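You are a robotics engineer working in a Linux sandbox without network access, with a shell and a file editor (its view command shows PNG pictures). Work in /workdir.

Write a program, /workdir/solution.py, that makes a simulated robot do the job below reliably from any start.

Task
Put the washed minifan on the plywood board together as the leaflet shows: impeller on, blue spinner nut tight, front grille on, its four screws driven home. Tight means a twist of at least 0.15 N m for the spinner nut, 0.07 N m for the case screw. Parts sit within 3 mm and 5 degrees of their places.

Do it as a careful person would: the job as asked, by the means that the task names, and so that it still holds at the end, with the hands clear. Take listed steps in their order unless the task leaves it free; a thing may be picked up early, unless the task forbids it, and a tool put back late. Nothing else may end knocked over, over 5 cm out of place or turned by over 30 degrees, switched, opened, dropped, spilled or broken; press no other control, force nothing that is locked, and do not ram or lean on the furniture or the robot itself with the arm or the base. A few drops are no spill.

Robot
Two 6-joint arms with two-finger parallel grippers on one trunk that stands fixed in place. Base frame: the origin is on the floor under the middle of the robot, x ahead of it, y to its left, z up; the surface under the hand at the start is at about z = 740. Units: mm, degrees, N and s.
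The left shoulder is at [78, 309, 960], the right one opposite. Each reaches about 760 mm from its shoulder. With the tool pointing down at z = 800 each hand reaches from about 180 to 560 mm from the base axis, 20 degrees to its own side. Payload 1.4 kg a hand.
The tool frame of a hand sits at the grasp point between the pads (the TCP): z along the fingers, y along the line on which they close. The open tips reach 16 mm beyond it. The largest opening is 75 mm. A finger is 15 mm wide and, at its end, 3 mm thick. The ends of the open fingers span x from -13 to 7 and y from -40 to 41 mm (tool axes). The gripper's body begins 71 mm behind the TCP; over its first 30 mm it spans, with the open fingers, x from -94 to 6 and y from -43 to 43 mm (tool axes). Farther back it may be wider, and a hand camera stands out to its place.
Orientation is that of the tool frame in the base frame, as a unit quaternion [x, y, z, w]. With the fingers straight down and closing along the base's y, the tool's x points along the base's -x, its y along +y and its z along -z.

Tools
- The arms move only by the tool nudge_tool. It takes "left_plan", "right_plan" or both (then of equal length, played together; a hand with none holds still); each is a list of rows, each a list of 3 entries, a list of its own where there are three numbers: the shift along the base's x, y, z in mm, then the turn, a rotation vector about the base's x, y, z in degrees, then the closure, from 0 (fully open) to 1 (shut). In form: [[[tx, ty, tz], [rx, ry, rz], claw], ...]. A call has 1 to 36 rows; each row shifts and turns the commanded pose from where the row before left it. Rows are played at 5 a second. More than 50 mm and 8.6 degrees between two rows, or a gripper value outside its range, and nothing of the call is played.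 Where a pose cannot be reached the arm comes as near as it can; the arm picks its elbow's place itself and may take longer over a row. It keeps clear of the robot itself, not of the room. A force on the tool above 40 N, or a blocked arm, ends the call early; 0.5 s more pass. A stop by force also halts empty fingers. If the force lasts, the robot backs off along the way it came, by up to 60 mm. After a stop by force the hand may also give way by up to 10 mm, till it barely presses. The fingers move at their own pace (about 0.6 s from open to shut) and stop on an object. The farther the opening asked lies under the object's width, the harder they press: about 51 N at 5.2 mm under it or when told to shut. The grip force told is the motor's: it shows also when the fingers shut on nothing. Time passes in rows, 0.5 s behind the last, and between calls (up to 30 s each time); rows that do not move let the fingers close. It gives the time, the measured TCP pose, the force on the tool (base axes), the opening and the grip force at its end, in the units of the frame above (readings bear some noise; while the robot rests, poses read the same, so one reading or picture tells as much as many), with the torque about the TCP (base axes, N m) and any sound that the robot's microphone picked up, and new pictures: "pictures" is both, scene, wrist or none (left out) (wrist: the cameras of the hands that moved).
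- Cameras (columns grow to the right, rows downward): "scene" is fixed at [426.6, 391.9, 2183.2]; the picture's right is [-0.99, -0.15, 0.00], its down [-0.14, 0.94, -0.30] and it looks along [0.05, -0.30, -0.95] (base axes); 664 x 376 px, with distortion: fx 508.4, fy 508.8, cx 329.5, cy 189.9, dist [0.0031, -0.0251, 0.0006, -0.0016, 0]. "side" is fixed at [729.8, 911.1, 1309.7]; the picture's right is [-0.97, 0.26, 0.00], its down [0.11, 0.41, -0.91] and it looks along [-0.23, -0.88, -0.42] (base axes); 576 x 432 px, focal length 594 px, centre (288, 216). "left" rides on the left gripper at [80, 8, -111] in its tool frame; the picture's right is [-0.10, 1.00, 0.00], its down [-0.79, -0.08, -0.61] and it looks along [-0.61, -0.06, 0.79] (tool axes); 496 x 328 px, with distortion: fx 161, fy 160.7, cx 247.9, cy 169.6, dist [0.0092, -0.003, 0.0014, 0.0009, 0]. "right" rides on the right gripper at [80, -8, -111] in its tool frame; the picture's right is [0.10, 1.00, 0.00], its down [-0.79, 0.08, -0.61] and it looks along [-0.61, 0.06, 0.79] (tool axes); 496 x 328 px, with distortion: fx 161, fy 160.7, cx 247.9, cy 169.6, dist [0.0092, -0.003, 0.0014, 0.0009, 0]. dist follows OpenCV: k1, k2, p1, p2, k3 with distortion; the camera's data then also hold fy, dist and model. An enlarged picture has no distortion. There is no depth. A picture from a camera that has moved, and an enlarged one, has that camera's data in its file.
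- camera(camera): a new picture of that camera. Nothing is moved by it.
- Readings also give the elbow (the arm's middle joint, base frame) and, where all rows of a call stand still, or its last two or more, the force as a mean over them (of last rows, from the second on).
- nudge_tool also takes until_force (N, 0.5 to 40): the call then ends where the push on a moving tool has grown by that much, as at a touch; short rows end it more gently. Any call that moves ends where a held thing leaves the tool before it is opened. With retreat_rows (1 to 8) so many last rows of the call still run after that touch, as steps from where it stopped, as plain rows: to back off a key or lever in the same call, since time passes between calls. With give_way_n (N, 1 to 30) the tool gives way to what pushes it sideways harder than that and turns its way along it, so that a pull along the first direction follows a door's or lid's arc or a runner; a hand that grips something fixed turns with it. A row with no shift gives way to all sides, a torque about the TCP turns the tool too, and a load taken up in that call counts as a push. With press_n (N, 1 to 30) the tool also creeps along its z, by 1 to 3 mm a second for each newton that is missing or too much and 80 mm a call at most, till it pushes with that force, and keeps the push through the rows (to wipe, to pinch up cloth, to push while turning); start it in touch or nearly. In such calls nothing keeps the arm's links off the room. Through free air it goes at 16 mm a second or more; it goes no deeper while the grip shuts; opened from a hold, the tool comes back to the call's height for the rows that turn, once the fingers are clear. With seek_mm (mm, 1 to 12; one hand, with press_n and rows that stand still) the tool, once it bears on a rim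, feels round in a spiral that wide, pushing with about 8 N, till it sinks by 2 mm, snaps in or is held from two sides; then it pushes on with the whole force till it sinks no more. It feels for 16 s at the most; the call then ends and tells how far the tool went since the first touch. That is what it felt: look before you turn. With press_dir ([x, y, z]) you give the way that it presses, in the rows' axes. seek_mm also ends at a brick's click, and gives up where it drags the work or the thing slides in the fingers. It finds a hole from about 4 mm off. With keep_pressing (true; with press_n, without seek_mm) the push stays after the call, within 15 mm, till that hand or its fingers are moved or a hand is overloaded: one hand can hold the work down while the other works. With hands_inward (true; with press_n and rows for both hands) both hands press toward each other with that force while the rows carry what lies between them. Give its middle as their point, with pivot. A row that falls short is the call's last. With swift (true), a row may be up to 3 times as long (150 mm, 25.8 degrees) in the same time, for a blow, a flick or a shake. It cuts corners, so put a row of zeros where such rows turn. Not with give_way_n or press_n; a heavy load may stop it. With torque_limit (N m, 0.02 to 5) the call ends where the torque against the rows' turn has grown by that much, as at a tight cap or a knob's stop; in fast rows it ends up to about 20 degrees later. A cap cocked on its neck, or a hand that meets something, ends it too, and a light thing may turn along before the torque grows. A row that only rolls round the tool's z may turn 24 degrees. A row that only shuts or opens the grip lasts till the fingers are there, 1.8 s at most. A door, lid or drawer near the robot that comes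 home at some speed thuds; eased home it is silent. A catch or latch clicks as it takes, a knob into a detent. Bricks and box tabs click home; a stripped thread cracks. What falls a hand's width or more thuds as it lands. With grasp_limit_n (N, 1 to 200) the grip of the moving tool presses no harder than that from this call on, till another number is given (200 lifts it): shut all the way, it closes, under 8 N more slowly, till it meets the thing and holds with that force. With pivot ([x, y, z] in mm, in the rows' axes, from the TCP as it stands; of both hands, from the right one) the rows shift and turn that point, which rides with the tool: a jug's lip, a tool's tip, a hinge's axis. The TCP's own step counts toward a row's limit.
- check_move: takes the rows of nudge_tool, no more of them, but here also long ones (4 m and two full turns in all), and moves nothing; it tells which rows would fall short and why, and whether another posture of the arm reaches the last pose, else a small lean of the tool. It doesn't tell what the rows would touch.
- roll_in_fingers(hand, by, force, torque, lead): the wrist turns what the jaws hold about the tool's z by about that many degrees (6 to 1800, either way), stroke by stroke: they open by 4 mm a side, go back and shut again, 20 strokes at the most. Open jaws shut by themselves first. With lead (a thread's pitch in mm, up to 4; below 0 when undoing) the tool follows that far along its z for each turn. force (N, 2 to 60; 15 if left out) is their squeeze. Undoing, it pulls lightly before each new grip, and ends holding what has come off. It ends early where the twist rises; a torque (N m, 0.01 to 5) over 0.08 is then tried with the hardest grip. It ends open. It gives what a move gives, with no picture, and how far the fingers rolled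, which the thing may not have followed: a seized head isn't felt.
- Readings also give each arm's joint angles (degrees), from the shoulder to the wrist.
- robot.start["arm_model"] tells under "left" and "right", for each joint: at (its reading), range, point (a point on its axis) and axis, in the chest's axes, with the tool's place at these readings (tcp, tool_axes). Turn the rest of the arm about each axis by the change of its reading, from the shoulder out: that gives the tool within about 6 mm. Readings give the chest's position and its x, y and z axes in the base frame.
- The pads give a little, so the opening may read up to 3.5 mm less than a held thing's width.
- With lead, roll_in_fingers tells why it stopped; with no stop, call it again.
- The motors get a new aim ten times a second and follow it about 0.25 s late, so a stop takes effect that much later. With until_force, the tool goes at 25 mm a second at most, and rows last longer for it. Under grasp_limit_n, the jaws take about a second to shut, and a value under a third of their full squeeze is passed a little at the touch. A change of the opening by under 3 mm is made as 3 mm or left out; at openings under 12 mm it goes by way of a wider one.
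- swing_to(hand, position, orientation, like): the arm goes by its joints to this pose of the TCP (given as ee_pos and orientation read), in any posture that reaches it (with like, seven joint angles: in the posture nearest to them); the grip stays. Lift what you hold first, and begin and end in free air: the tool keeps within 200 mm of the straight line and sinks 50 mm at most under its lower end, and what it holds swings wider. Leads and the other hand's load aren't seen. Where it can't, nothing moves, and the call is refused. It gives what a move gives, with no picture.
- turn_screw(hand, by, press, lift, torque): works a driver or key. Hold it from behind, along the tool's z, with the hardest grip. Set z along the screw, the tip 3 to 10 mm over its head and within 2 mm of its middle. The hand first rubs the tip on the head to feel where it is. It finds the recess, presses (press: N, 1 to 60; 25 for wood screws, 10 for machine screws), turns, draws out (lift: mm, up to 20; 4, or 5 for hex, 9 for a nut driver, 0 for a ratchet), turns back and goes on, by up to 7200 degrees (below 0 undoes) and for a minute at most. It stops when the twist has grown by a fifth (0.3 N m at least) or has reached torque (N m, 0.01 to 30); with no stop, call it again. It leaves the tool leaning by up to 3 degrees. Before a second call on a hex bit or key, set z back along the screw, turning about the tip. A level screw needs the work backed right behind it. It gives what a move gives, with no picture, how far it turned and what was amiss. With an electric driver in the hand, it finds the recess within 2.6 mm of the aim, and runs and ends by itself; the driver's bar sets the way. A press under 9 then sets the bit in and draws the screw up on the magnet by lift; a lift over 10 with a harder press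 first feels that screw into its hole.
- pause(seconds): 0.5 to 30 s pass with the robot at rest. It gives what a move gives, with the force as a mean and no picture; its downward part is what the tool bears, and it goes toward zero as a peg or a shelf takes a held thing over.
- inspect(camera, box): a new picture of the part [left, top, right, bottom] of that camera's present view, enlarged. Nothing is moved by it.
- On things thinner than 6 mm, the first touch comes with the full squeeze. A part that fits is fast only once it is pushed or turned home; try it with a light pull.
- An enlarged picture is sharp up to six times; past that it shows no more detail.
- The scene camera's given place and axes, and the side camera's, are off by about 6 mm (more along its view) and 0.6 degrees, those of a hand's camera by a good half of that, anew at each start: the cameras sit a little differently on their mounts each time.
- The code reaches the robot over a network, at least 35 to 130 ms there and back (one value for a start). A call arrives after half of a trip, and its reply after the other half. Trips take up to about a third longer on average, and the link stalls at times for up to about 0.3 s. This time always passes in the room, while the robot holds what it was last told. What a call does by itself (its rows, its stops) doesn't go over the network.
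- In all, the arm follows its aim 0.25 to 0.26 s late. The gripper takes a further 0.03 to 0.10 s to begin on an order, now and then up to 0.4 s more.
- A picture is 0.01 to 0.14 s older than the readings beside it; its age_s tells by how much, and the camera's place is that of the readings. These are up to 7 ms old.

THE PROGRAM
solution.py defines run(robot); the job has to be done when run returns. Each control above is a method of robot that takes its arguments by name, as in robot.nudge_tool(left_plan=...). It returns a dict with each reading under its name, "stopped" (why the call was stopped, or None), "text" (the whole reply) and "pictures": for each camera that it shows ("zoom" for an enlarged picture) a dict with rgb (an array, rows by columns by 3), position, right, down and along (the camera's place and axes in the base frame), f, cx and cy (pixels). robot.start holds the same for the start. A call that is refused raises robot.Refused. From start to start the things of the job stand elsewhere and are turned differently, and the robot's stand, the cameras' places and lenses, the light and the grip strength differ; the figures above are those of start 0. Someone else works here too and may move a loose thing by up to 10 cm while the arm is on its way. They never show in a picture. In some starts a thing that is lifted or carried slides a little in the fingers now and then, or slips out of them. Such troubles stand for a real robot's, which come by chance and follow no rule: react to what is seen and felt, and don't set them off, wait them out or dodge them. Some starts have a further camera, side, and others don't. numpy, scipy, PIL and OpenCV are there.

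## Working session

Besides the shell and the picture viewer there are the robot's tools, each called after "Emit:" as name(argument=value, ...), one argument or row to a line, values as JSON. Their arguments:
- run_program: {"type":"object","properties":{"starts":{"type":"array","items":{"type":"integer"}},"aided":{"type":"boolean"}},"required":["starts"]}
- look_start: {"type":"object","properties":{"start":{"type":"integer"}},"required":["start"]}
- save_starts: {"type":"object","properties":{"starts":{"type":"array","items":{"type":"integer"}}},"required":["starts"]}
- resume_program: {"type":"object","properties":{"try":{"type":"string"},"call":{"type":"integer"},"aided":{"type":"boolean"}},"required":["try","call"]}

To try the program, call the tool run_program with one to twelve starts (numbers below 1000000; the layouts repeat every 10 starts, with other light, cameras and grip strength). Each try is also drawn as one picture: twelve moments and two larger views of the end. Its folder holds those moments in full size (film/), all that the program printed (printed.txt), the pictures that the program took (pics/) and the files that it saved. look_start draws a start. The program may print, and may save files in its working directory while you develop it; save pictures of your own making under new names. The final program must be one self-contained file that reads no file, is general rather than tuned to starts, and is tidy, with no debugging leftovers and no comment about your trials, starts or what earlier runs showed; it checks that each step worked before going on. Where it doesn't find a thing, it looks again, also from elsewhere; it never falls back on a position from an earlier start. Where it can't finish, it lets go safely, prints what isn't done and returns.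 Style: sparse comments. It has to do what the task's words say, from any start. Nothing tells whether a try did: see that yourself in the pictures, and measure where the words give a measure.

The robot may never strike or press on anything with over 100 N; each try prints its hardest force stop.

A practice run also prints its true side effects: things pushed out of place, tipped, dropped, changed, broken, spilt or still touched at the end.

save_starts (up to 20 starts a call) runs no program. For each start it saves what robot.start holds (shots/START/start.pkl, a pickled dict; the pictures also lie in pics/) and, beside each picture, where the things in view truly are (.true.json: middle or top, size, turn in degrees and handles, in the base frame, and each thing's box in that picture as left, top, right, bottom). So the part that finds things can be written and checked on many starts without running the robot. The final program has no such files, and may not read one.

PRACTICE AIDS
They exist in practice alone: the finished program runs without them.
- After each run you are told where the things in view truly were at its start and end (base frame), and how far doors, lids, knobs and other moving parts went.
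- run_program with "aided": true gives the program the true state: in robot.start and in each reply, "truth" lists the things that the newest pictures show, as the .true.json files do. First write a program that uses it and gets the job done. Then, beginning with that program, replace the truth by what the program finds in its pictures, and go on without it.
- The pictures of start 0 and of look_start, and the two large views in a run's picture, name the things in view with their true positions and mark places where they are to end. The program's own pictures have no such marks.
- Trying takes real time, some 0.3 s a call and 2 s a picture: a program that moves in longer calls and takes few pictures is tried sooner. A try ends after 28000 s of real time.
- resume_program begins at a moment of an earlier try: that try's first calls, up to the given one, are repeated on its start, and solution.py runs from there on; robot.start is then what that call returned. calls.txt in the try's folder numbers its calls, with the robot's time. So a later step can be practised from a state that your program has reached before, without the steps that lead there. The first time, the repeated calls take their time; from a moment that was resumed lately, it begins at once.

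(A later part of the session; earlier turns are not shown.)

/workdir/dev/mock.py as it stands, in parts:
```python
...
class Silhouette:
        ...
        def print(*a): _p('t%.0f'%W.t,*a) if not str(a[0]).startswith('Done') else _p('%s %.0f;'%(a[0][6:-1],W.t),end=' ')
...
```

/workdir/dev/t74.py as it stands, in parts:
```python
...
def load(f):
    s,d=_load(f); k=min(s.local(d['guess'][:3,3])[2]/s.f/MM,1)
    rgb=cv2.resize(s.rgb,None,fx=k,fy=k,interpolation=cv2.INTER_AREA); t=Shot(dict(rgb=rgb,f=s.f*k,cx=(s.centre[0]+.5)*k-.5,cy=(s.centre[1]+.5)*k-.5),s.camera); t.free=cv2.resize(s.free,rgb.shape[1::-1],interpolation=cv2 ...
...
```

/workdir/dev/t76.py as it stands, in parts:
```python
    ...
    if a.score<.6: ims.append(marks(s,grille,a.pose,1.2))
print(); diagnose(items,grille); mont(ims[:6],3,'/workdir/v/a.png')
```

View /workdir/runs/042_start110/film.png

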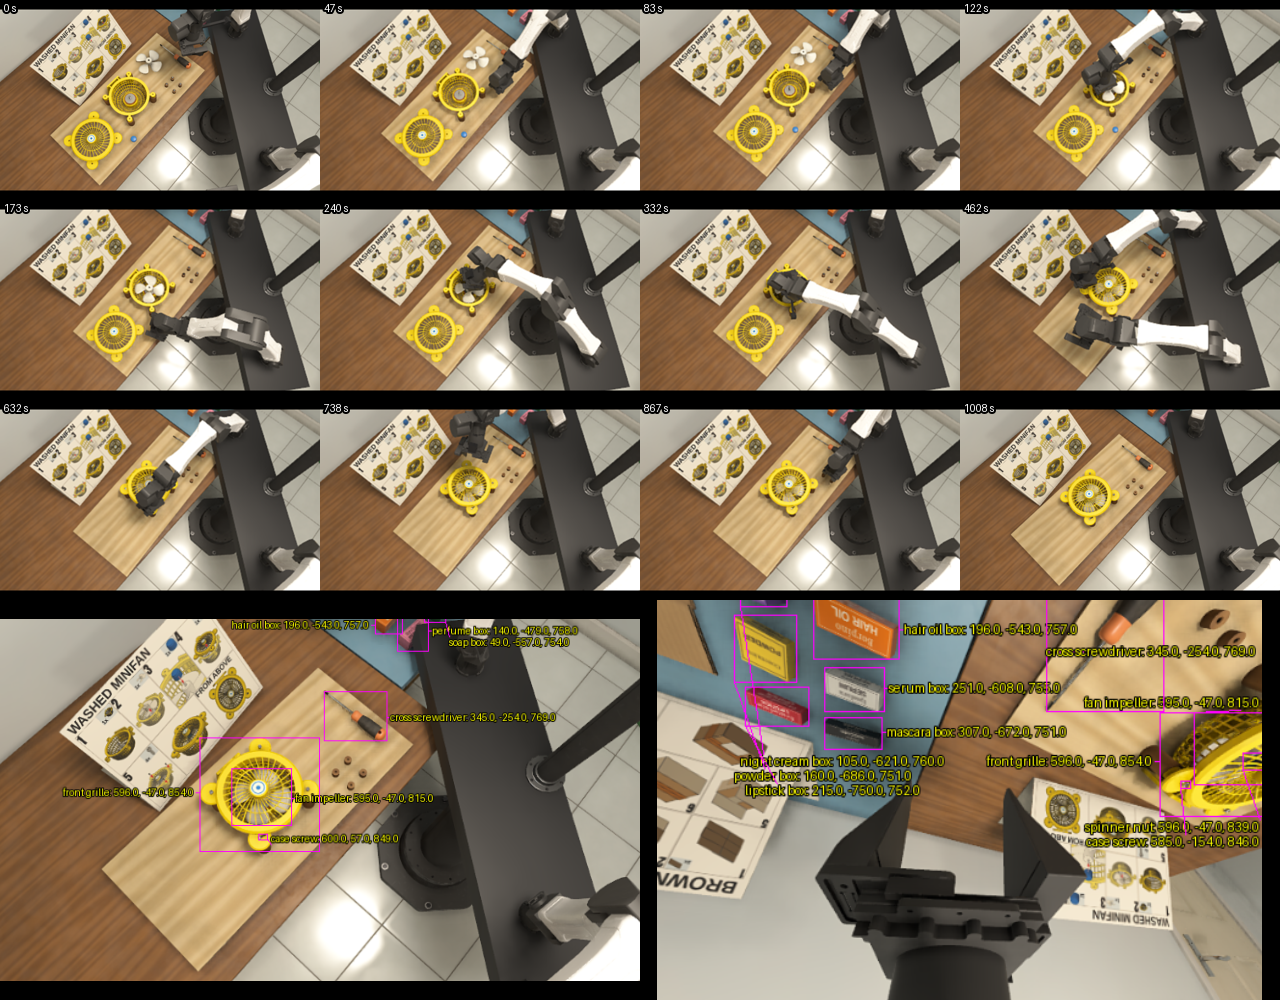

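```bash
cd /workdir && cat runs/042_start110/pics/958_zoom.json | head -c 900; echo; cat > dev/pl.py <<'EOF'
# list zoom pictures of an unlogged run: number, time, side, camera place, f
import sys,glob,json,numpy as np
def pics(run):
    calls=[l.split() for l in open(f'/workdir/runs/{run}/calls.txt')]; ins=[(int(c[0]),float(c[1])) for c in calls if c[3]=='inspect']
    fs=sorted(glob.glob(f'/workdir/runs/{run}/pics/*_zoom.json'),key=lambda f:int(f.split('/')[-1].split('_')[0]))
    return [(f,c,t,json.load(open(f))) for f,(c,t) in zip(fs,ins)],len(fs),len(ins)
if __name__=='__main__':
    P,a,b=pics(sys.argv[1]); print(a,b)
    for f,c,t,j in P:
        if float(sys.argv[2])<=t<=float(sys.argv[3]): print(f.split('/')[-1][:-10],c,t,[round(x) for x in j['position']],round(j['f']),end=' | ')
EOF
python3 dev/pl.py 042_start110 440 660
```

```text
{"position": [427.8, -113.3, 1026.4], "right": [-0.4204, 0.9071, -0.0194], "down": [0.3372, 0.176, 0.9249], "along": [0.8424, 0.3823, -0.3798], "f": 236.6, "cx": 253.9, "cy": 250.2, "age_s": 0.032}
385 385
333 292 445.4 [208, -211, 837] 965 | 339 298 456.7 [488, -127, 924] 158 | 343 301 461.9 [509, 214, 1022] 158 | 344 302 462.2 [509, 214, 1022] 948 | 345 303 462.5 [488, -127, 924] 963 | 347 305 464.2 [509, 214, 1022] 966 | 348 306 464.5 [488, -127, 924] 948 | 350 308 466.2 [509, 214, 1022] 948 | 351 309 466.5 [488, -128, 923] 947 | 353 311 468.2 [509, 214, 1022] 948 | 354 312 468.5 [489, -128, 925] 963 | 356 314 470.2 [509, 214, 1022] 948 | 357 315 470.5 [488, -127, 923] 948 | 366 323 486.4 [193, -188, 893] 898 | 372 329 492.3 [193, -186, 859] 947 | 378 335 503.2 [404, -42, 944] 158 | 381 338 507.3 [398, 287, 1074] 265 | 382 339 507.6 [398, 287, 1074] 965 | 383 340 507.9 [404, -42, 944] 963 | 385 342 509.7 [398, 287, 1074] 950 |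 386 343 510.0 [402, -45, 948] 947 | 388 345 511.7 [398, 287, 1074] 948 | 389 346 512.0 [405, -44, 950] 947 | 392 348 513.8 [398, 287, 1074] 948 | 393 349 514.1 [406, -44, 948] 947 | 395 351 515.8 [398, 287, 1074] 948 | 396 352 516.1 [404, -44, 946] 965 | 405 361 534.9 [199, -259, 895] 898 | 411 366 539.9 [200, -261, 860] 947 | 417 372 549.4 [385, -214, 948] 213 | 420 375 555.1 [470, 109, 1048] 158 | 421 376 555.5 [470, 109, 1048] 966 | 422 377 555.8 [385, -214, 948] 948 | 424 379 557.5 [470, 109, 1048] 950 | 425 380 557.8 [384, -217, 948] 948 | 434 388 574.7 [208, -261, 897] 884 | 439 393 579.7 [207, -259, 862] 947 | 445 399 588.1 [293, -144, 950] 285 | 449 403 593.7 [372, 201, 1070] 345 | 450 404 594.1 [372, 201, 1070] 950 | 451 405 594.4 [293, -144, 950] 948 | 453 407 596.1 [372, 201, 1070] 948 | 454 408 596.4 [292, -143, 949] 948 | 456 410 598.2 [372, 201, 1070] 948 | 457 411 598.5 [293, -142, 950] 948 | 459 413 600.2 [372, 201, 1070] 948 | 461 414 600.5 [292, -141, 949] 948 | 469 422 614.8 [321, -23, 1074] 277 | 470 423 615.4 [321, -23, 1074] 963 | 471 424 615.6 [321, -23, 1074] 948 | 472 425 615.8 [321, -23, 1074] 968 | 473 426 616.0 [321, -23, 1074] 948 | 476 429 619.2 [343, -147, 1089] 277 | 477 430 619.9 [343, -147, 1089] 965 | 478 431 620.0 [343, -147, 1089] 950 | 479 432 620.3 [343, -147, 1089] 966 | 480 433 620.5 [343, -147, 1089] 947 | 483 436 623.7 [416, -257, 1074] 277 | 484 437 624.3 [416, -257, 1074] 948 | 485 438 624.5 [416, -257, 1074] 950 | 486 439 624.7 [416, -257, 1074] 965 | 487 440 624.9 [416, -257, 1074] 947 | 490 443 628.6 [402, -45, 967] 947 | 501 453 637.8 [403, -43, 932] 947 | 507 459 643.9 [406, -45, 948] 158 | 510 462 648.0 [396, 285, 1070] 265 | 511 463 648.4 [396, 285, 1070] 948 | 514 466 650.7 [325, 264, 1080] 282 | 515 467 651.1 [325, 264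, 1080] 948 | 518 470 653.8 [408, 339, 1141] 302 | 519 471 654.1 [408, 339, 1141] 965 | 522 474 656.2 [348, 327, 1158] 304 | 523 475 656.6 [348, 327, 1158] 948 | 524 476 656.9 [405, -45, 948] 947 | 526 478 658.7 [348, 327, 1158] 948 | 
```

```bash
cd /workdir && cat > dev/pm.py <<'EOF'
# montage of numbered zoom pictures: run cols scale crop n1 n2 ...
import sys,cv2,numpy as np
run,cols,sc,crop=sys.argv[1],int(sys.argv[2]),float(sys.argv[3]),float(sys.argv[4]); ims=[]
for n in sys.argv[5:]:
    r,n=(n.split(':') if ':' in n else (run,n))
    im=cv2.imread(f'/workdir/runs/{r}/pics/{int(n):03d}_zoom.png'); im=cv2.resize(im,(496,328)); h,w=im.shape[:2]
    if crop<1: im=im[int(h/2*(1-crop)):int(h/2*(1+crop)),int(w/2-h/2*crop):int(w/2+h/2*crop)]
    im=cv2.resize(im,None,fx=sc,fy=sc,interpolation=cv2.INTER_CUBIC if sc>1 else cv2.INTER_AREA); cv2.putText(im,n,(3,14),0,.5,(0,0,255),2); ims.append(im)
while len(ims)%cols: ims.append(ims[0]*0)
cv2.imwrite('/workdir/v/a.png',np.vstack([np.hstack(ims[i:i+cols]) for i in range(0,len(ims),cols)]))
EOF
python3 dev/pm.py 042_start110 5 0.95 0.95 382 385 388 392 395 383 386 389 393 396 366 372 470 477 484 490 501 511 515 524
```

```text
(no output)
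```

View /workdir/v/a.png

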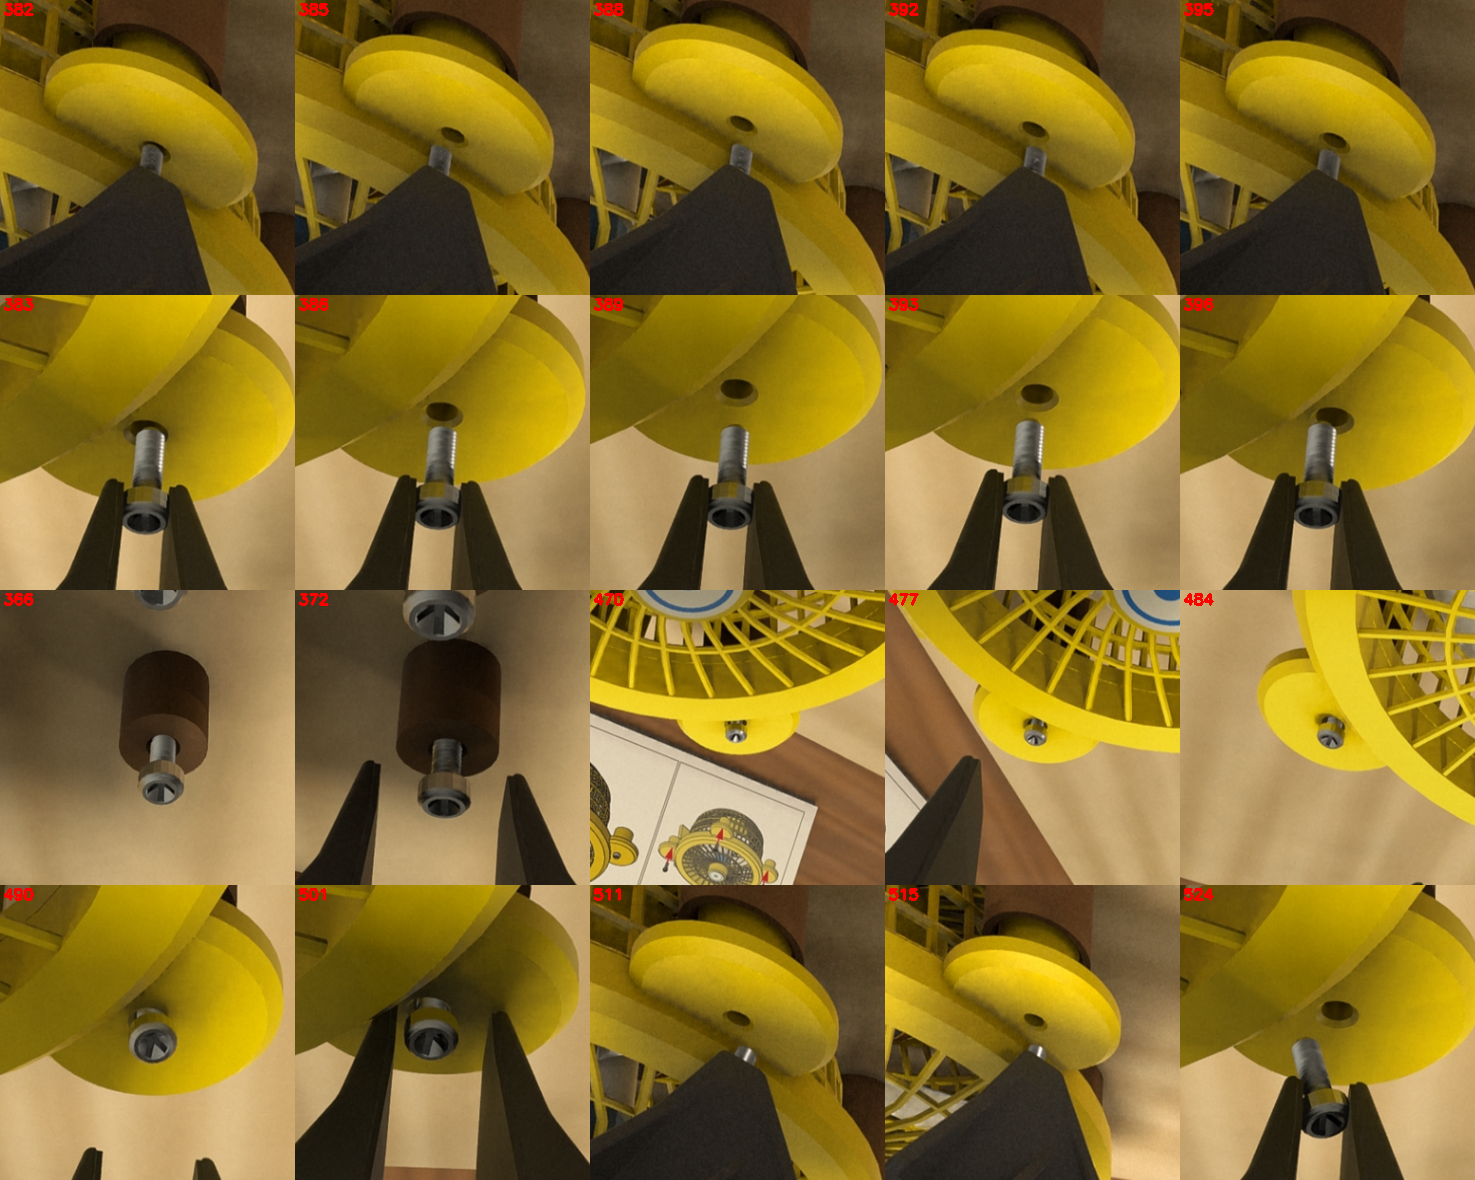

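```bash
cd /workdir && python3 dev/pl.py 042_start110 656 730; echo; sed -n '344,358p;440,460p' runs/042_start110/calls.txt | tr '\n' ';'
```

```text
385 385
522 474 656.2 [348, 327, 1158] 304 | 523 475 656.6 [348, 327, 1158] 948 | 524 476 656.9 [405, -45, 948] 947 | 526 478 658.7 [348, 327, 1158] 948 | 529 481 661.2 [397, 287, 1071] 265 | 530 482 661.5 [397, 287, 1071] 950 | 531 483 661.8 [403, -46, 950] 948 | 533 485 663.5 [397, 287, 1071] 948 | 534 486 663.8 [401, -44, 947] 948 | 536 488 665.5 [397, 287, 1071] 950 | 537 489 665.9 [401, -44, 943] 947 | 542 493 674.7 [397, 287, 1071] 965 | 545 496 676.6 [398, 287, 1070] 265 | 546 497 676.9 [398, 287, 1070] 948 | 549 500 679.2 [326, 263, 1078] 284 | 550 501 679.5 [326, 263, 1078] 950 | 551 502 679.8 [402, -45, 942] 963 | 553 504 681.5 [326, 263, 1078] 948 | 556 507 684.0 [395, 284, 1070] 265 | 557 508 684.4 [395, 284, 1070] 948 | 560 511 686.6 [328, 264, 1080] 279 | 561 512 687.0 [328, 264, 1080] 950 | 564 515 689.7 [406, 338, 1142] 305 | 565 516 690.0 [406, 338, 1142] 965 | 566 517 690.3 [400, -45, 945] 947 | 570 521 699.0 [406, 338, 1142] 966 | 574 524 701.6 [398, 286, 1072] 269 | 575 525 701.9 [398, 286, 1072] 965 | 578 528 704.4 [325, 262, 1081] 279 | 579 529 704.7 [325, 262, 1081] 948 | 580 530 705.0 [399, -45, 947] 963 | 582 532 706.8 [325, 262, 1081] 948 | 585 535 709.1 [396, 287, 1068] 262 | 586 536 709.4 [396, 287, 1068] 950 | 589 539 711.7 [326, 262, 1081] 284 | 590 540 712.1 [326, 262, 1081] 966 | 593 543 714.9 [406, 335, 1143] 300 | 594 544 715.2 [406, 335, 1143] 948 | 595 545 715.5 [402, -44, 949] 965 | 604 554 729.6 [321, -24, 1073] 276 | 
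344 511.6 s nudge_tool;345 511.7 s inspect;346 512.0 s inspect;347 513.6 s nudge_tool;348 513.8 s inspect;349 514.1 s inspect;350 515.7 s nudge_tool;351 515.8 s inspect;352 516.1 s inspect;353 518.5 s nudge_tool;354 522.4 s nudge_tool;355 523.2 s nudge_tool;356 524.6 s nudge_tool;357 526.4 s nudge_tool;358 530.1 s nudge_tool;440 624.9 s inspect;441 625.2 s check_move;442 628.5 s nudge_tool;443 628.6 s inspect;444 629.9 s nudge_tool;445 631.4 s nudge_tool;446 632.4 s nudge_tool;447 633.5 s nudge_tool;448 634.3 s nudge_tool;449 635.1 s nudge_tool;450 636.0 s nudge_tool;451 636.8 s nudge_tool;452 637.7 s nudge_tool;453 637.8 s inspect;454 638.9 s nudge_tool;455 640.8 s nudge_tool;456 640.9 s check_move;457 642.4 s nudge_tool;458 643.8 s nudge_tool;459 643.9 s inspect;460 644.3 s check_move;
```

```bash
cd /workdir && python3 dev/pl.py 042_start111 430 680 | sed 's/\[[^]]*\]//g'; echo; python3 dev/pl.py 042_start111 465 500
```

```text
401 401
334 294 435.4  789 | 340 300 440.6  947 | 346 306 451.2  158 | 349 309 455.1  268 | 350 310 455.4  950 | 351 311 455.7  963 | 361 320 474.1  828 | 367 326 479.5  963 | 374 332 488.2  195 | 377 335 493.8  158 | 378 336 494.0  948 | 379 337 494.2  947 | 381 339 495.9  948 | 382 340 496.1  948 | 384 342 497.7  948 | 385 343 497.9  963 | 389 347 505.8  948 | 390 348 506.0  963 | 395 352 513.8  965 | 396 353 514.1  947 | 398 355 515.7  948 | 399 356 515.9  947 | 408 365 535.6  828 | 415 371 541.1  947 | 421 377 549.1  272 | 424 380 553.8  350 | 425 381 554.0  948 | 426 382 554.3  963 | 428 384 555.9  948 | 429 385 556.1  948 | 438 393 569.6  274 | 439 394 570.2  948 | 440 395 570.4  948 | 441 396 570.5  968 | 442 397 570.7  948 | 445 400 573.7  279 | 446 401 574.2  963 | 447 402 574.4  966 | 448 403 574.5  965 | 449 404 574.6  948 | 452 407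 577.7  274 | 453 408 578.2  947 | 454 409 578.3  964 | 455 410 578.5  966 | 456 411 578.6  947 | 459 414 580.9  274 | 460 415 581.3  963 | 461 416 581.5  968 | 462 417 581.6  948 | 463 418 581.8  947 | 466 421 584.8  276 | 467 422 585.3  963 | 468 423 585.5  965 | 469 424 585.6  950 | 470 425 585.8  965 | 473 428 589.6  803 | 476 431 592.6  790 | 479 434 596.1  802 | 487 441 602.4  948 | 492 446 608.0  789 | 495 449 611.6  802 | 498 452 614.8  802 | 501 455 618.0  790 | 507 461 623.5  947 | 512 466 629.1  802 | 516 469 632.5  488 | 517 470 632.8  948 | 518 471 632.8  947 | 519 472 633.5  947 | 520 473 634.2  854 | 521 474 634.9  898 | 522 475 635.6  931 | 523 476 636.3  621 | 524 477 637.0  687 | 525 478 637.7  706 | 528 481 640.4  324 | 529 482 640.7  965 | 530 483 640.8  947 | 531 484 640.9  947 | 532 485 641.6  930 | 533 486 641.7  931 | 534 487 641.8  869 | 535 488 642.5  695 | 536 489 642.6  697 | 537 490 643.3  637 | 538 491 644.0  527 | 541 494 647.7  381 | 542 495 648.0  914 | 543 496 648.8  964 | 544 497 649.5  947 | 545 498 650.1  768 | 546 499 650.8  914 | 547 500 650.9  947 | 548 501 651.0  580 | 549 502 651.6  714 | 550 503 652.3  816 | 551 504 652.4  585 | 554 507 655.0  493 | 555 508 655.2  931 | 556 509 655.9  947 | 557 510 656.9  931 | 558 511 657.6  715 | 559 512 658.3  735 | 560 513 659.2  697 | 561 514 660.0  487 | 562 515 660.1  497 | 563 516 660.9  487 | 564 517 661.6  869 | 567 520 665.4  158 | 568 521 665.7  947 | 569 522 666.3  948 | 571 523 667.1  947 | 572 524 667.8  913 | 573 525 667.9  931 | 574 526 668.7  900 | 575 527 668.8  652 | 576 528 668.9  661 | 577 529 669.0  637 | 580 532 671.6  158 | 581 533 671.8  965 | 582 534 671.9  947 | 583 535 672.0  948 | 584 536 672.1  840 | 585 537 672.3  916 | 586 538 672.4  948 | 587 539 673.2  580 | 588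 540 673.2  661 | 589 541 673.3  706 | 592 544 677.0  271 | 593 545 677.5  963 | 594 546 677.6  965 | 595 547 677.8  950 | 596 548 677.9  948 | 
401 401
361 320 474.1 [199, -237, 895] 828 | 367 326 479.5 [199, -239, 860] 963 | 374 332 488.2 [398, -212, 948] 195 | 377 335 493.8 [465, 120, 1047] 158 | 378 336 494.0 [465, 120, 1047] 948 | 379 337 494.2 [398, -212, 948] 947 | 381 339 495.9 [465, 120, 1047] 948 | 382 340 496.1 [399, -214, 948] 948 | 384 342 497.7 [465, 120, 1047] 948 | 385 343 497.9 [399, -214, 948] 963 | 
```

```bash
cd /workdir && R=042_start111; python3 dev/pm.py 042_start110 5 0.95 0.95 531 534 537 551 566 580 595 586 606 613 $R:340 $R:350 $R:351 $R:440 $R:447 $R:454 $R:461 $R:468 $R:390 $R:396
```

```text
(no output)
```

View /workdir/v/a.png

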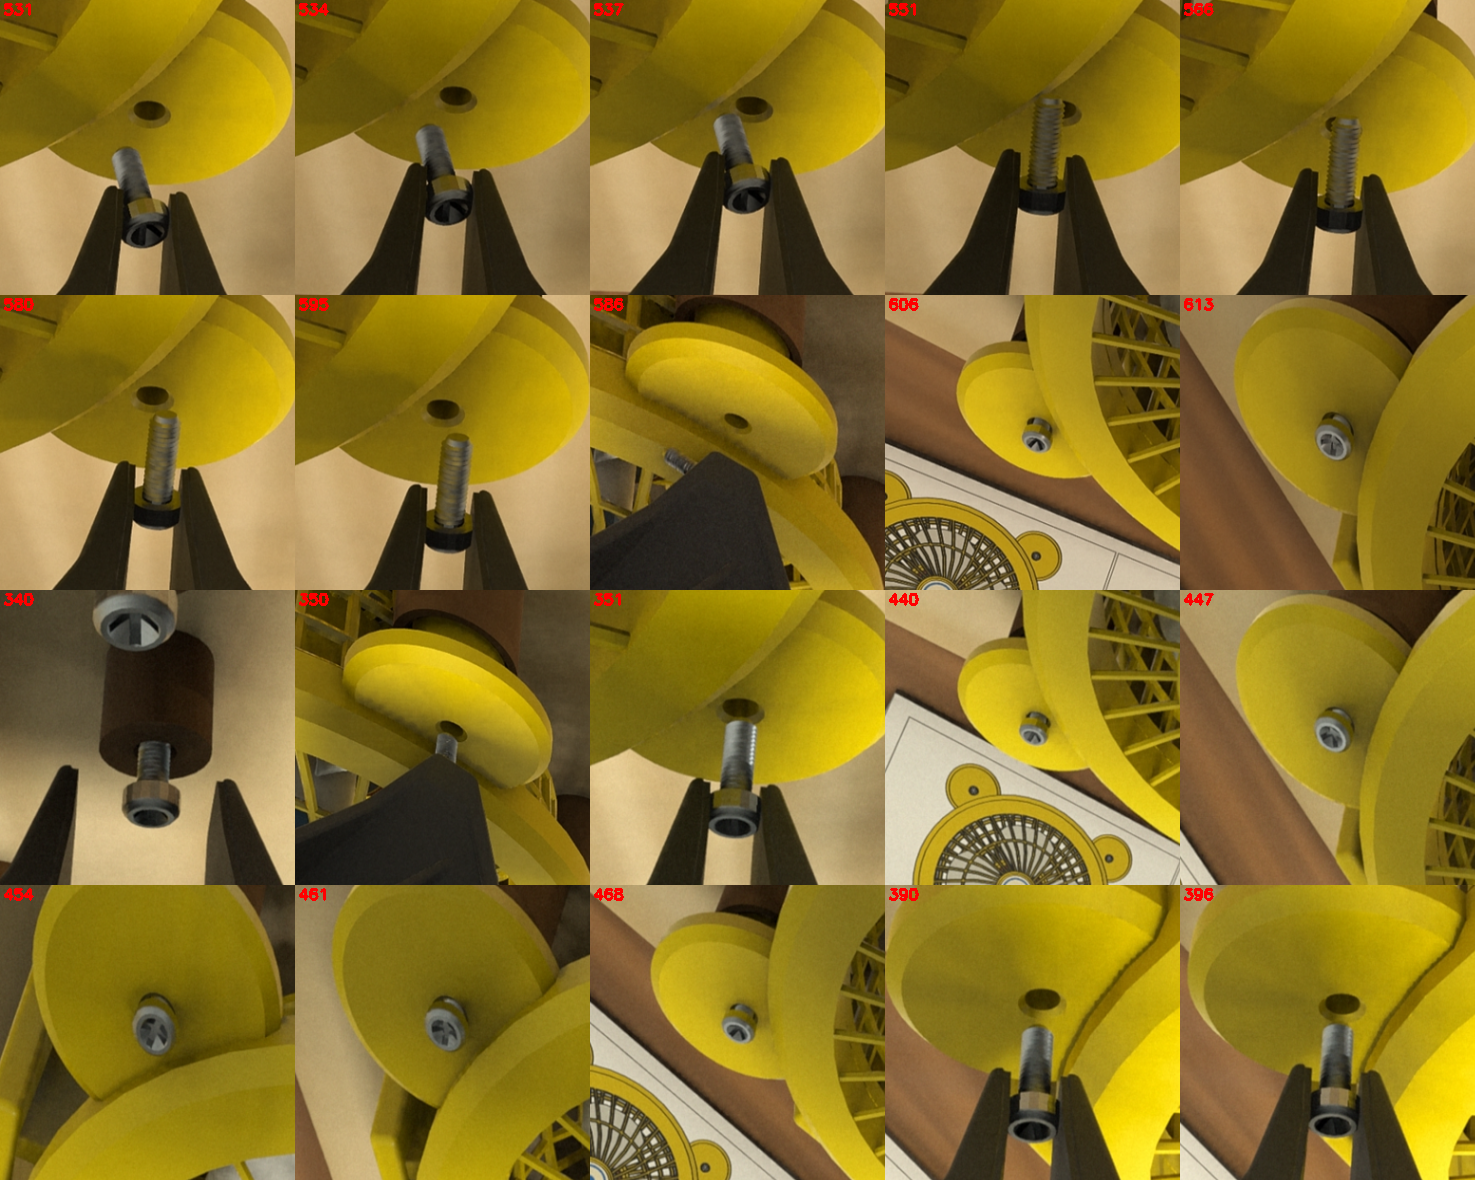

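```bash
cd /workdir && R=042_start110; python3 dev/pm.py 042_start111 5 1.5 0.6 340 350 351 439 446 453 460 467 $R:605 $R:612; sed -n '306,316p' runs/042_start111/calls.txt | tr '\n' ';'; python3 dev/pl.py 042_start103 400 720 | sed 's/\[[^]]*\]//g' | cut -c1-2600
```

```text
306 451.2 s inspect;307 451.4 s check_move;308 455.0 s nudge_tool;309 455.1 s inspect;310 455.4 s inspect;311 455.7 s inspect;312 458.2 s nudge_tool;313 462.0 s nudge_tool;314 462.8 s nudge_tool;315 464.1 s nudge_tool;316 466.1 s nudge_tool;468 468
314 275 413.2  246 | 318 279 423.8  242 | 322 282 430.0  815 | 327 287 434.9  947 | 333 293 445.8  158 | 336 296 449.9  158 | 337 297 450.2  950 | 338 298 450.5  947 | 340 300 452.2  948 | 341 301 452.5  947 | 350 309 468.2  883 | 357 316 474.7  947 | 364 322 484.1  158 | 367 325 489.5  158 | 368 326 489.8  948 | 369 327 490.1  948 | 371 329 491.7  966 | 372 330 492.0  948 | 381 338 507.9  868 | 387 344 513.5  963 | 393 350 522.6  158 | 396 353 526.1  358 | 397 354 526.4  965 | 398 355 526.6  963 | 400 357 528.5  966 | 401 358 528.8  947 | 404 360 530.5  948 | 405 361 530.8  947 | 413 369 544.7  883 | 420 376 551.2  963 | 432 387 564.3  869 | 435 390 567.5  883 | 438 393 570.8  878 | 441 396 574.0  883 | 444 399 577.3  869 | 447 402 580.5  869 | 450 405 583.9  869 | 453 408 587.0  883 | 457 411 589.8  428 | 458 412 590.1  756 | 459 413 590.9  947 | 460 414 591.7  964 | 461 415 592.5  687 | 462 416 593.3  900 | 463 417 594.1  963 | 464 418 594.2  580 | 465 419 595.0  791 | 466 420 595.8  948 | 467 421 596.7  803 | 470 424 599.4  435 | 471 425 599.7  947 | 472 426 599.8  947 | 473 427 600.6  963 | 474 428 601.4  778 | 475 429 602.2  931 | 476 430 603.0  947 | 477 431 603.9  608 | 478 432 604.6  736 | 479 433 605.4  816 | 482 436 609.6  256 | 483 437 609.9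  734 | 484 438 610.0  947 | 485 439 610.9  947 | 486 440 611.1  678 | 487 441 611.2  914 | 488 442 611.3  947 | 489 443 611.5  586 | 490 444 611.6  816 | 491 445 611.7  947 | 494 448 615.0  360 | 495 449 615.4  586 | 496 450 615.5  828 | 497 451 616.3  947 | 498 452 617.1  586 | 499 453 617.2  829 | 500 454 618.0  948 | 501 455 618.8  555 | 502 456 619.0  791 | 503 457 619.7  964 | 504 458 620.5  965 | 508 461 624.5  158 | 509 462 624.6  724 | 512 465 627.3  278 | 513 466 627.6  725 | 516 469 631.5  158 | 517 470 631.6  715 | 520 473 638.4  178 | 521 474 638.7  965 | 522 475 639.5  947 | 523 476 639.6  965 | 524 477 639.8  789 | 525 478 639.9  914 | 526 479 640.7  947 | 527 480 641.5  568 | 528 481 641.7  670 | 529 482 642.4  757 | 532 485 645.5  158 | 533 486 645.8  914 | 534 487 646.0  947 | 535 488 646.7  947 | 536 489 646.9  735 | 537 490 647.0  914 | 538 491 647.8  948 | 539 492 648.6  538 | 540 493 648.7  706 | 541 494 648.8  842 | 544 497 652.6  276 | 545 498 653.1  947 | 546 499 653.3  947 | 547 500 653.5  965 | 548 501 653.7  965 | 552 504 656.9  279 | 553 505 657.4  947 | 554 506 657.6  948 | 555 507 657.8  964 | 556 508 657.9  965 | 559 511 661.1  276 | 560 512 661.6  947 | 561 513 661.8  948 | 562 514 662.0  948 | 563 515 662.1  947 | 566 518 664.5  274 | 567 519 665.1  963 | 568 520 665.3  94
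```

View /workdir/v/a.png

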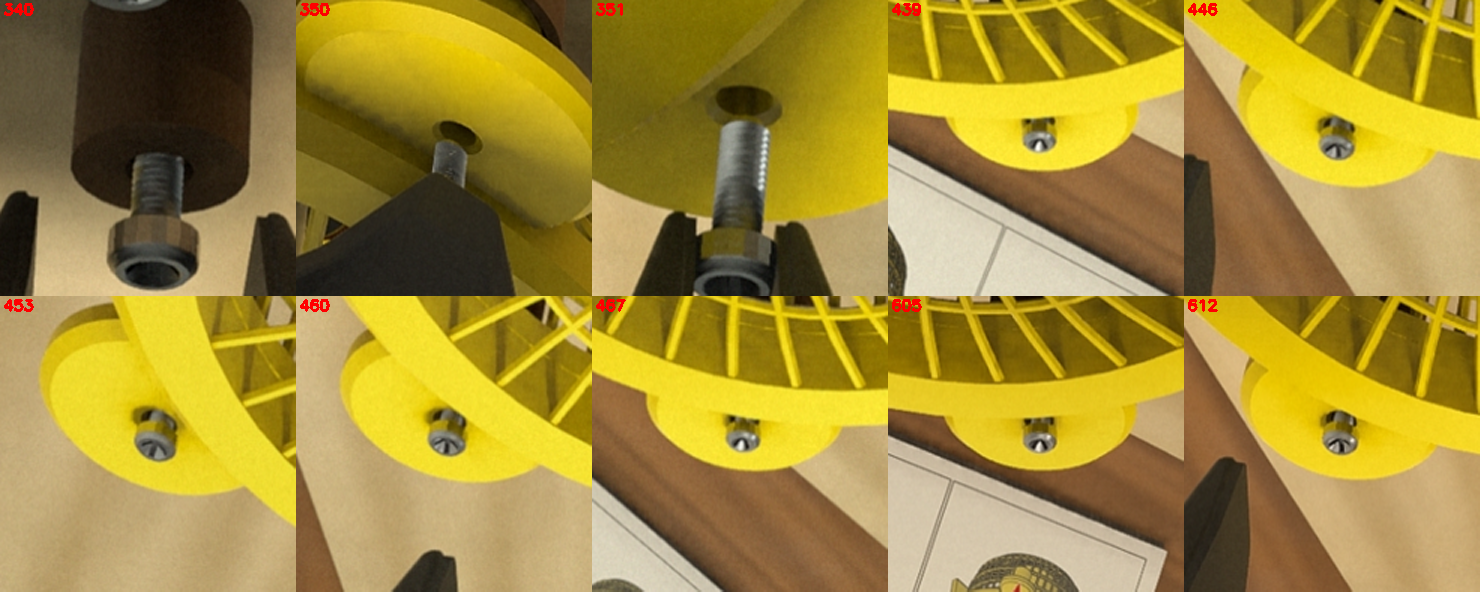

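```bash
cd /workdir && sed -n 1,14p src/c_parts.py | grep HOLES | head -1; R=042_start110; python3 dev/pm.py 042_start111 5 1.5 0.6 441 448 455 462 469 $R:472 $R:479 $R:486 $R:607 $R:614 042_start103:413 042_start103:420 042_start103:432 042_start103:441 042_start103:509; sed -n '374,388p' runs/042_start103/calls.txt | tr '\n' ';'; sed -n '/^def ear/,$p' src/c_parts.py
```

```text
HOLES = 76.1 * np.array([[-1, 1, 0], [1, 1, 0], [1, -1, 0], [-1, -1, 0]])
374 550.3 s nudge_tool;375 551.1 s nudge_tool;376 551.2 s inspect;377 552.3 s nudge_tool;378 554.1 s nudge_tool;379 554.2 s check_move;380 556.6 s nudge_tool;381 558.0 s nudge_tool;382 558.8 s nudge_tool;383 559.8 s nudge_tool;384 561.7 s nudge_tool;385 561.8 s check_move;386 564.2 s nudge_tool;387 564.3 s inspect;388 564.5 s check_move;def ear(o):
    """One of the grille's ears, with the origin moved under its hole and x pointing outward."""
    axis = -norm(HOLES[0]) * X
    clear = lambda p: in_sight(o.eye, p, axis, 97, 3, 15) & (np.linalg.norm((p - axis)[:, :2], axis=1) > 101)
    o.ring(5 * Z, 2.9, 24, "light", hole=True, side=-1, keep=clear, weight=2)
    o.ring(6 * Z, 3.9, 24, "light", hole=True, side=1, keep=clear)
    o.ring(6 * Z, 23, 72, "yellow", side=-1, slope=1, keep=clear, signed=False)
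    o.ring(3 * Z, 26, 72, "yellow", side=1, slope=1, keep=clear, signed=False)
    o.ring(-2 * Z, 26, 72, "yellow", side=1, keep=clear, signed=False)
    o.ring(axis + 15 * Z, 79.8, 200, "yellow", hole=True, weight=0.5)


def impeller(o):
    """Origin under the hub."""
    o.ring((0, 0, 30), 4.3, 24, "light", hole=True, weight=2)
    o.ring((0, 0, 28.5), 16.2, 40, "light", side=1, signed=False)
    o.ring((0, 0, 28.5), 16.2, 40, "light", side=-1, signed=False, weight=0.5)
    o.flanks(0 * Z, 16.2, 17, 27, 8, "light", signed=False, weight=0.5)


def nut(o):
    """Origin under the nut."""
    o.ring((0, 0, 19), 12, 36, "blue", side=-1, slope=-2)
    o.ring((0, 0, 19), 12, 36, "light", side=1, signed=False, weight=0.3)
    o.flanks(0 * Z, 13.8, 3, 13, 10, "blue")
    o.ring((0, 0, 2.2), 13.8, 36, "blue", side=1)


def head(o):
    """A screw has its origin in its tip."""
    o.ring(SCREW * Z, 2.85, 24, "light", hole=True)
    o.ring(SCREW * Z, 3.65, 24, "light", side=1)
    o.ring((SCREW - 1) * Z, 4.4, 24, "white", side=-1, weight=0.5)


def head_on_ear(o):
    head(o)
    o.ring((SCREW - 1) * Z, 4.45, 32, "white")


def shank(o, radius, tone, end):
    past_head = lambda p: in_sight(o.eye, p, 0 * Z, 4.8, SCREW - 5, SCREW)
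    o.flanks(0 * Z, radius, 1.5, SCREW - 7, 14, tone, keep=past_head)
    o.band(*end, tone, -Z, keep=past_head)


def screw_over_ear(o):
    shank(o, 2.5, "white", (1, 2.5, 24))
    o.ring(SCREW * Z, 2.85, 24, "light", hole=True, weight=0.5)


def screw_in_holder(o):
    top = SCREW - STANDING
    head(o)
    o.flanks(0 * Z, 2.5, top + 1, top + 4, 4, "white")
    o.flanks(0 * Z, 9, top - 2.4, top - 14.4, 10, "dark")
    o.ring((top - 17) * Z, 9, 24, "dark", side=1)
    o.ring(top * Z, 9, 24, "dark", side=-1, keep=lambda p: in_sight(o.eye, p, 0 * Z, 5.5, SCREW - 6, SCREW + 1))


class Silhouette:
    """The best of some poses of a screw, each slid level by up to reach onto a short patch of steel. score is the overlap."""

    def __init__(self, shot, poses, reach):
        self.shot, self.steel, self.free = shot, shot.steel(), shot.free.astype(np.float32)
        middle, pixels = at(poses[0], MID_SCREW), np.dstack(np.indices(shot.free.shape)[::-1])
        self.scale = scale = min(shot.f / max(shot.local(middle)[2], 30), 6)
        _, labels, stats, _ = cv2.connectedComponentsWithStats((blurred(self.steel, scale) > 0.35).astype(np.uint8))
        short = np.hypot(stats[:, 2], stats[:, 3]) < 50 * scale
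        inside = (abs(pixels - pixels[-1, -1] / 2) < pixels[-1, -1] / 2 - 12 * scale).all(2)
        self.near = short[labels] & inside & (np.linalg.norm(pixels - shot.pixel(middle), axis=2) < reach * scale)
        self.score, self.pose = max(map(self.slide, poses), key=lambda found: found[0]) if self.near.any() else (0, poses[0])

    def slide(self, T):
        shot, middle, n = self.shot, at(T, MID_SCREW), int(16 * self.scale)
        inner, outer = np.zeros((2, 2 * n + 1, 2 * n + 1), np.float32)
        for mask, more in ((inner, 0.3), (outer, 3)):
            for solid in (cylinder(2.5 + more, 0.3 - more, SCREW - 1), cylinder(4.5 + more, SCREW - 4.6 - more, SCREW - 0.4 + more)):
                corners = np.round(shot.pixel(at(T, solid)) - shot.pixel(middle) + n)
                cv2.fillConvexPoly(mask, cv2.convexHull(corners.astype(np.int32)), 1)
        under = lambda image, mask: cv2.filter2D(image, -1, mask, borderType=cv2.BORDER_CONSTANT) + 1e-3
        ring = outer - inner
        beside = under(self.steel, ring) * ring.sum() / np.maximum(under(self.free, ring), 1)
        overlap = under(self.steel, inner) / (np.maximum(under(self.free, inner), 0.8 * inner.sum()) + beside + 1)
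        _, score, _, pixel = cv2.minMaxLoc(overlap * self.near)
        return score, pose(shot.on_plane(pixel, np.eye(4), middle[2]) - middle) @ T


def driver_tip(o):
    """Origin in the tip, z toward the handle."""
    off_handle = lambda p: in_sight(o.eye, p, 0 * Z, 14, 103, 190)
    o.flanks(0 * Z, 2.9, 4, 13, 8, "dark", upper=3)
    o.band(14, 3, 8, "dark", Z)
    o.flanks(0 * Z, 3, 16, 98, 20, "light", signed=False, weight=0.5, keep=off_handle)
    o.flanks(0 * Z, 13.2, 106, 123, 8, "orange")
    o.band(126.2, 13, 24, "orange", Z)


def screwdriver(o):
    driver_tip(o)
    o.flanks(0 * Z, 13.8, 129, 148, 8, "dark", upper=16.6)
    o.flanks(0 * Z, 16.9, 152, 186, 8, "dark")
    o.flanks(0 * Z, 16.6, 191, 196, 4, "orange", upper=15.6)
    o.band(189.5, 16, 24, "orange", -Z)


# A finger's edges as the hand's camera sees them: x, distance from the pad's plane, z (tool axes).
FINGER_BACK = np.array([[6, 3.15, 13], [6, 6, -3], [6, 7.4, -11], [6, 11.7, -22], [6, 18.75, -38]])
FINGER_FACE = np.array([[-4.6, -0.1, 15], [-18.2, 0.2, 2], [-26.7, 0.7, -8], [-38, 1.5, -20], [-53.8, 3, -34]])


def open_fingers(o):
    for sign in (1, -1):
        place = lambda p: (np.asarray(p) + (0, 37.5, 0)) * (1, sign, 1)
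        for edge, out in ((FINGER_BACK, sign * Y), (FINGER_FACE, -sign * Y)):
            for a, b in zip(edge, edge[1:]):
                o.line(place(a + 0.1 * (b - a)), place(b + 0.1 * (a - b)), 8, out, "dark")
        o.line(place((3, -0.1, 15)), place((-3.7, -0.1, 15)), 6, -sign * Y, "dark")
        o.line(place((6, 1.1, 15.5)), place((6, 1.9, 15.5)), 4, Z, "dark")


def gripper_hulls(gap):
    """Convex pieces that cover the gripper, in tool axes."""
    tip = [[8, -1, 17], [8, 4, 17], [-6, -1, 17], [8, 9, -11], [8, -1, -11], [-31, -0.5, -11]]
    root = [[8, 9, -11], [8, -1, -11], [-31, -0.5, -11], [8, 30, -58], [8, 30, -72], [8, -1, -72], [-80, 2, -58]]
    body = [[x, sign * y, z] for x in (-96, 14) for sign in (1, -1) for y, z in ((50, -66), (62, -110))]
    return [(np.array(piece) + (0, gap / 2, 0)) * (1, sign, 1) for piece in (tip, root) for sign in (1, -1)] + [np.array(body)]
```

View /workdir/v/a.png

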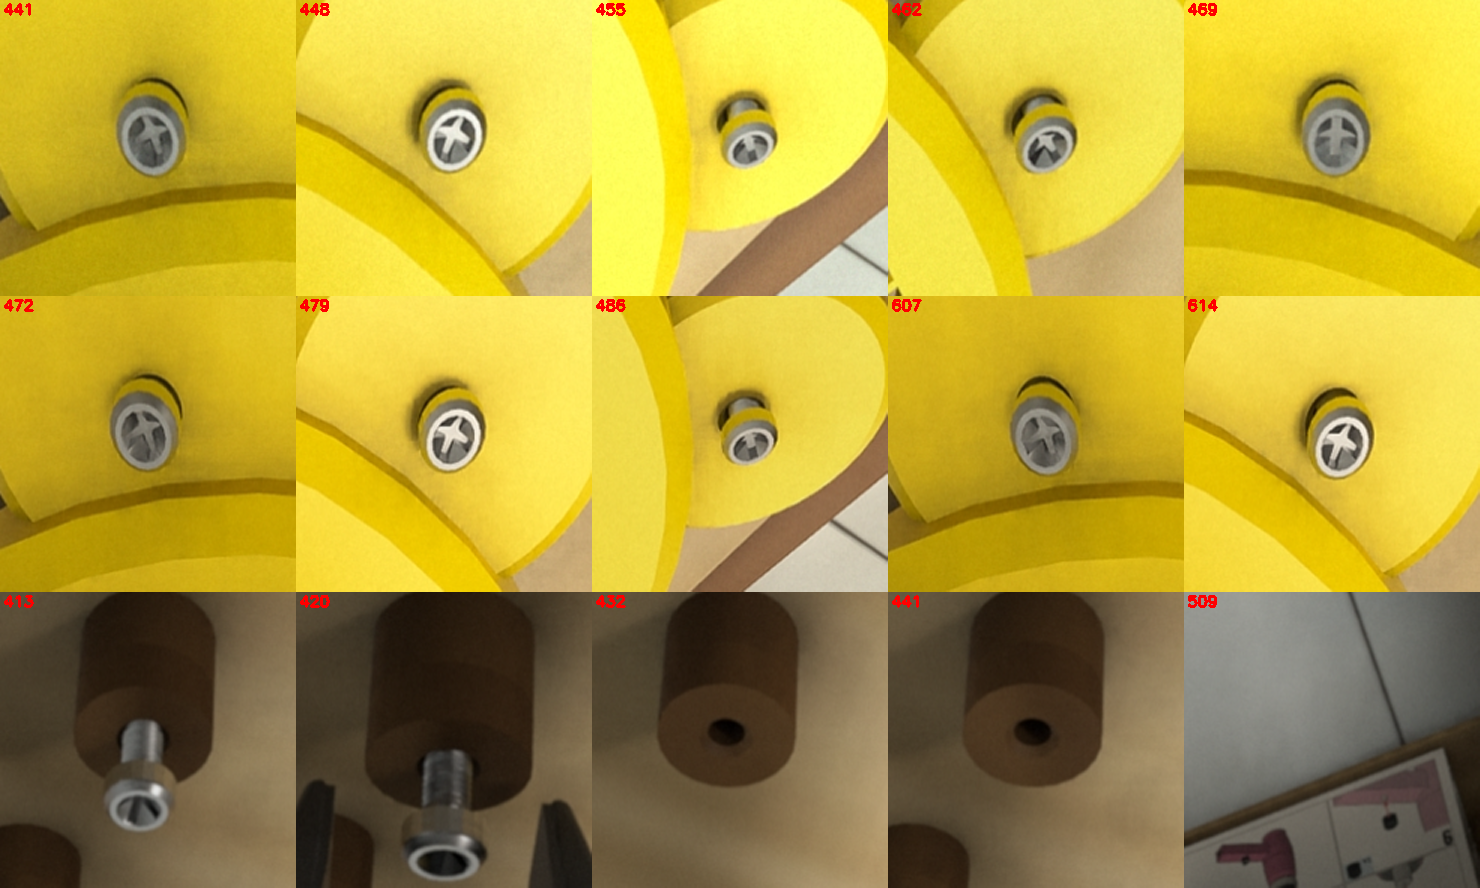

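```bash
cd /workdir && R=042_start110; python3 dev/pm.py 042_start111 5 1.3 0.7 442 449 456 463 470 $R:473 $R:480 $R:487 $R:608 $R:615; ls runs/042_start103/film; python3 - <<'EOF'
import cv2,glob
for f in sorted(glob.glob('/workdir/runs/042_start103/film/*'))[-3:]: print(f,cv2.imread(f).shape)
EOF
```

```text
00_0s.png
01_46s.png
02_81s.png
03_125s.png
04_180s.png
05_249s.png
06_346s.png
07_478s.png
08_657s.png
09_769s.png
10_900s.png
11_1050s.png
/workdir/runs/042_start103/film/09_769s.png (400, 640, 3)
/workdir/runs/042_start103/film/10_900s.png (400, 640, 3)
/workdir/runs/042_start103/film/11_1050s.png (400, 640, 3)
```

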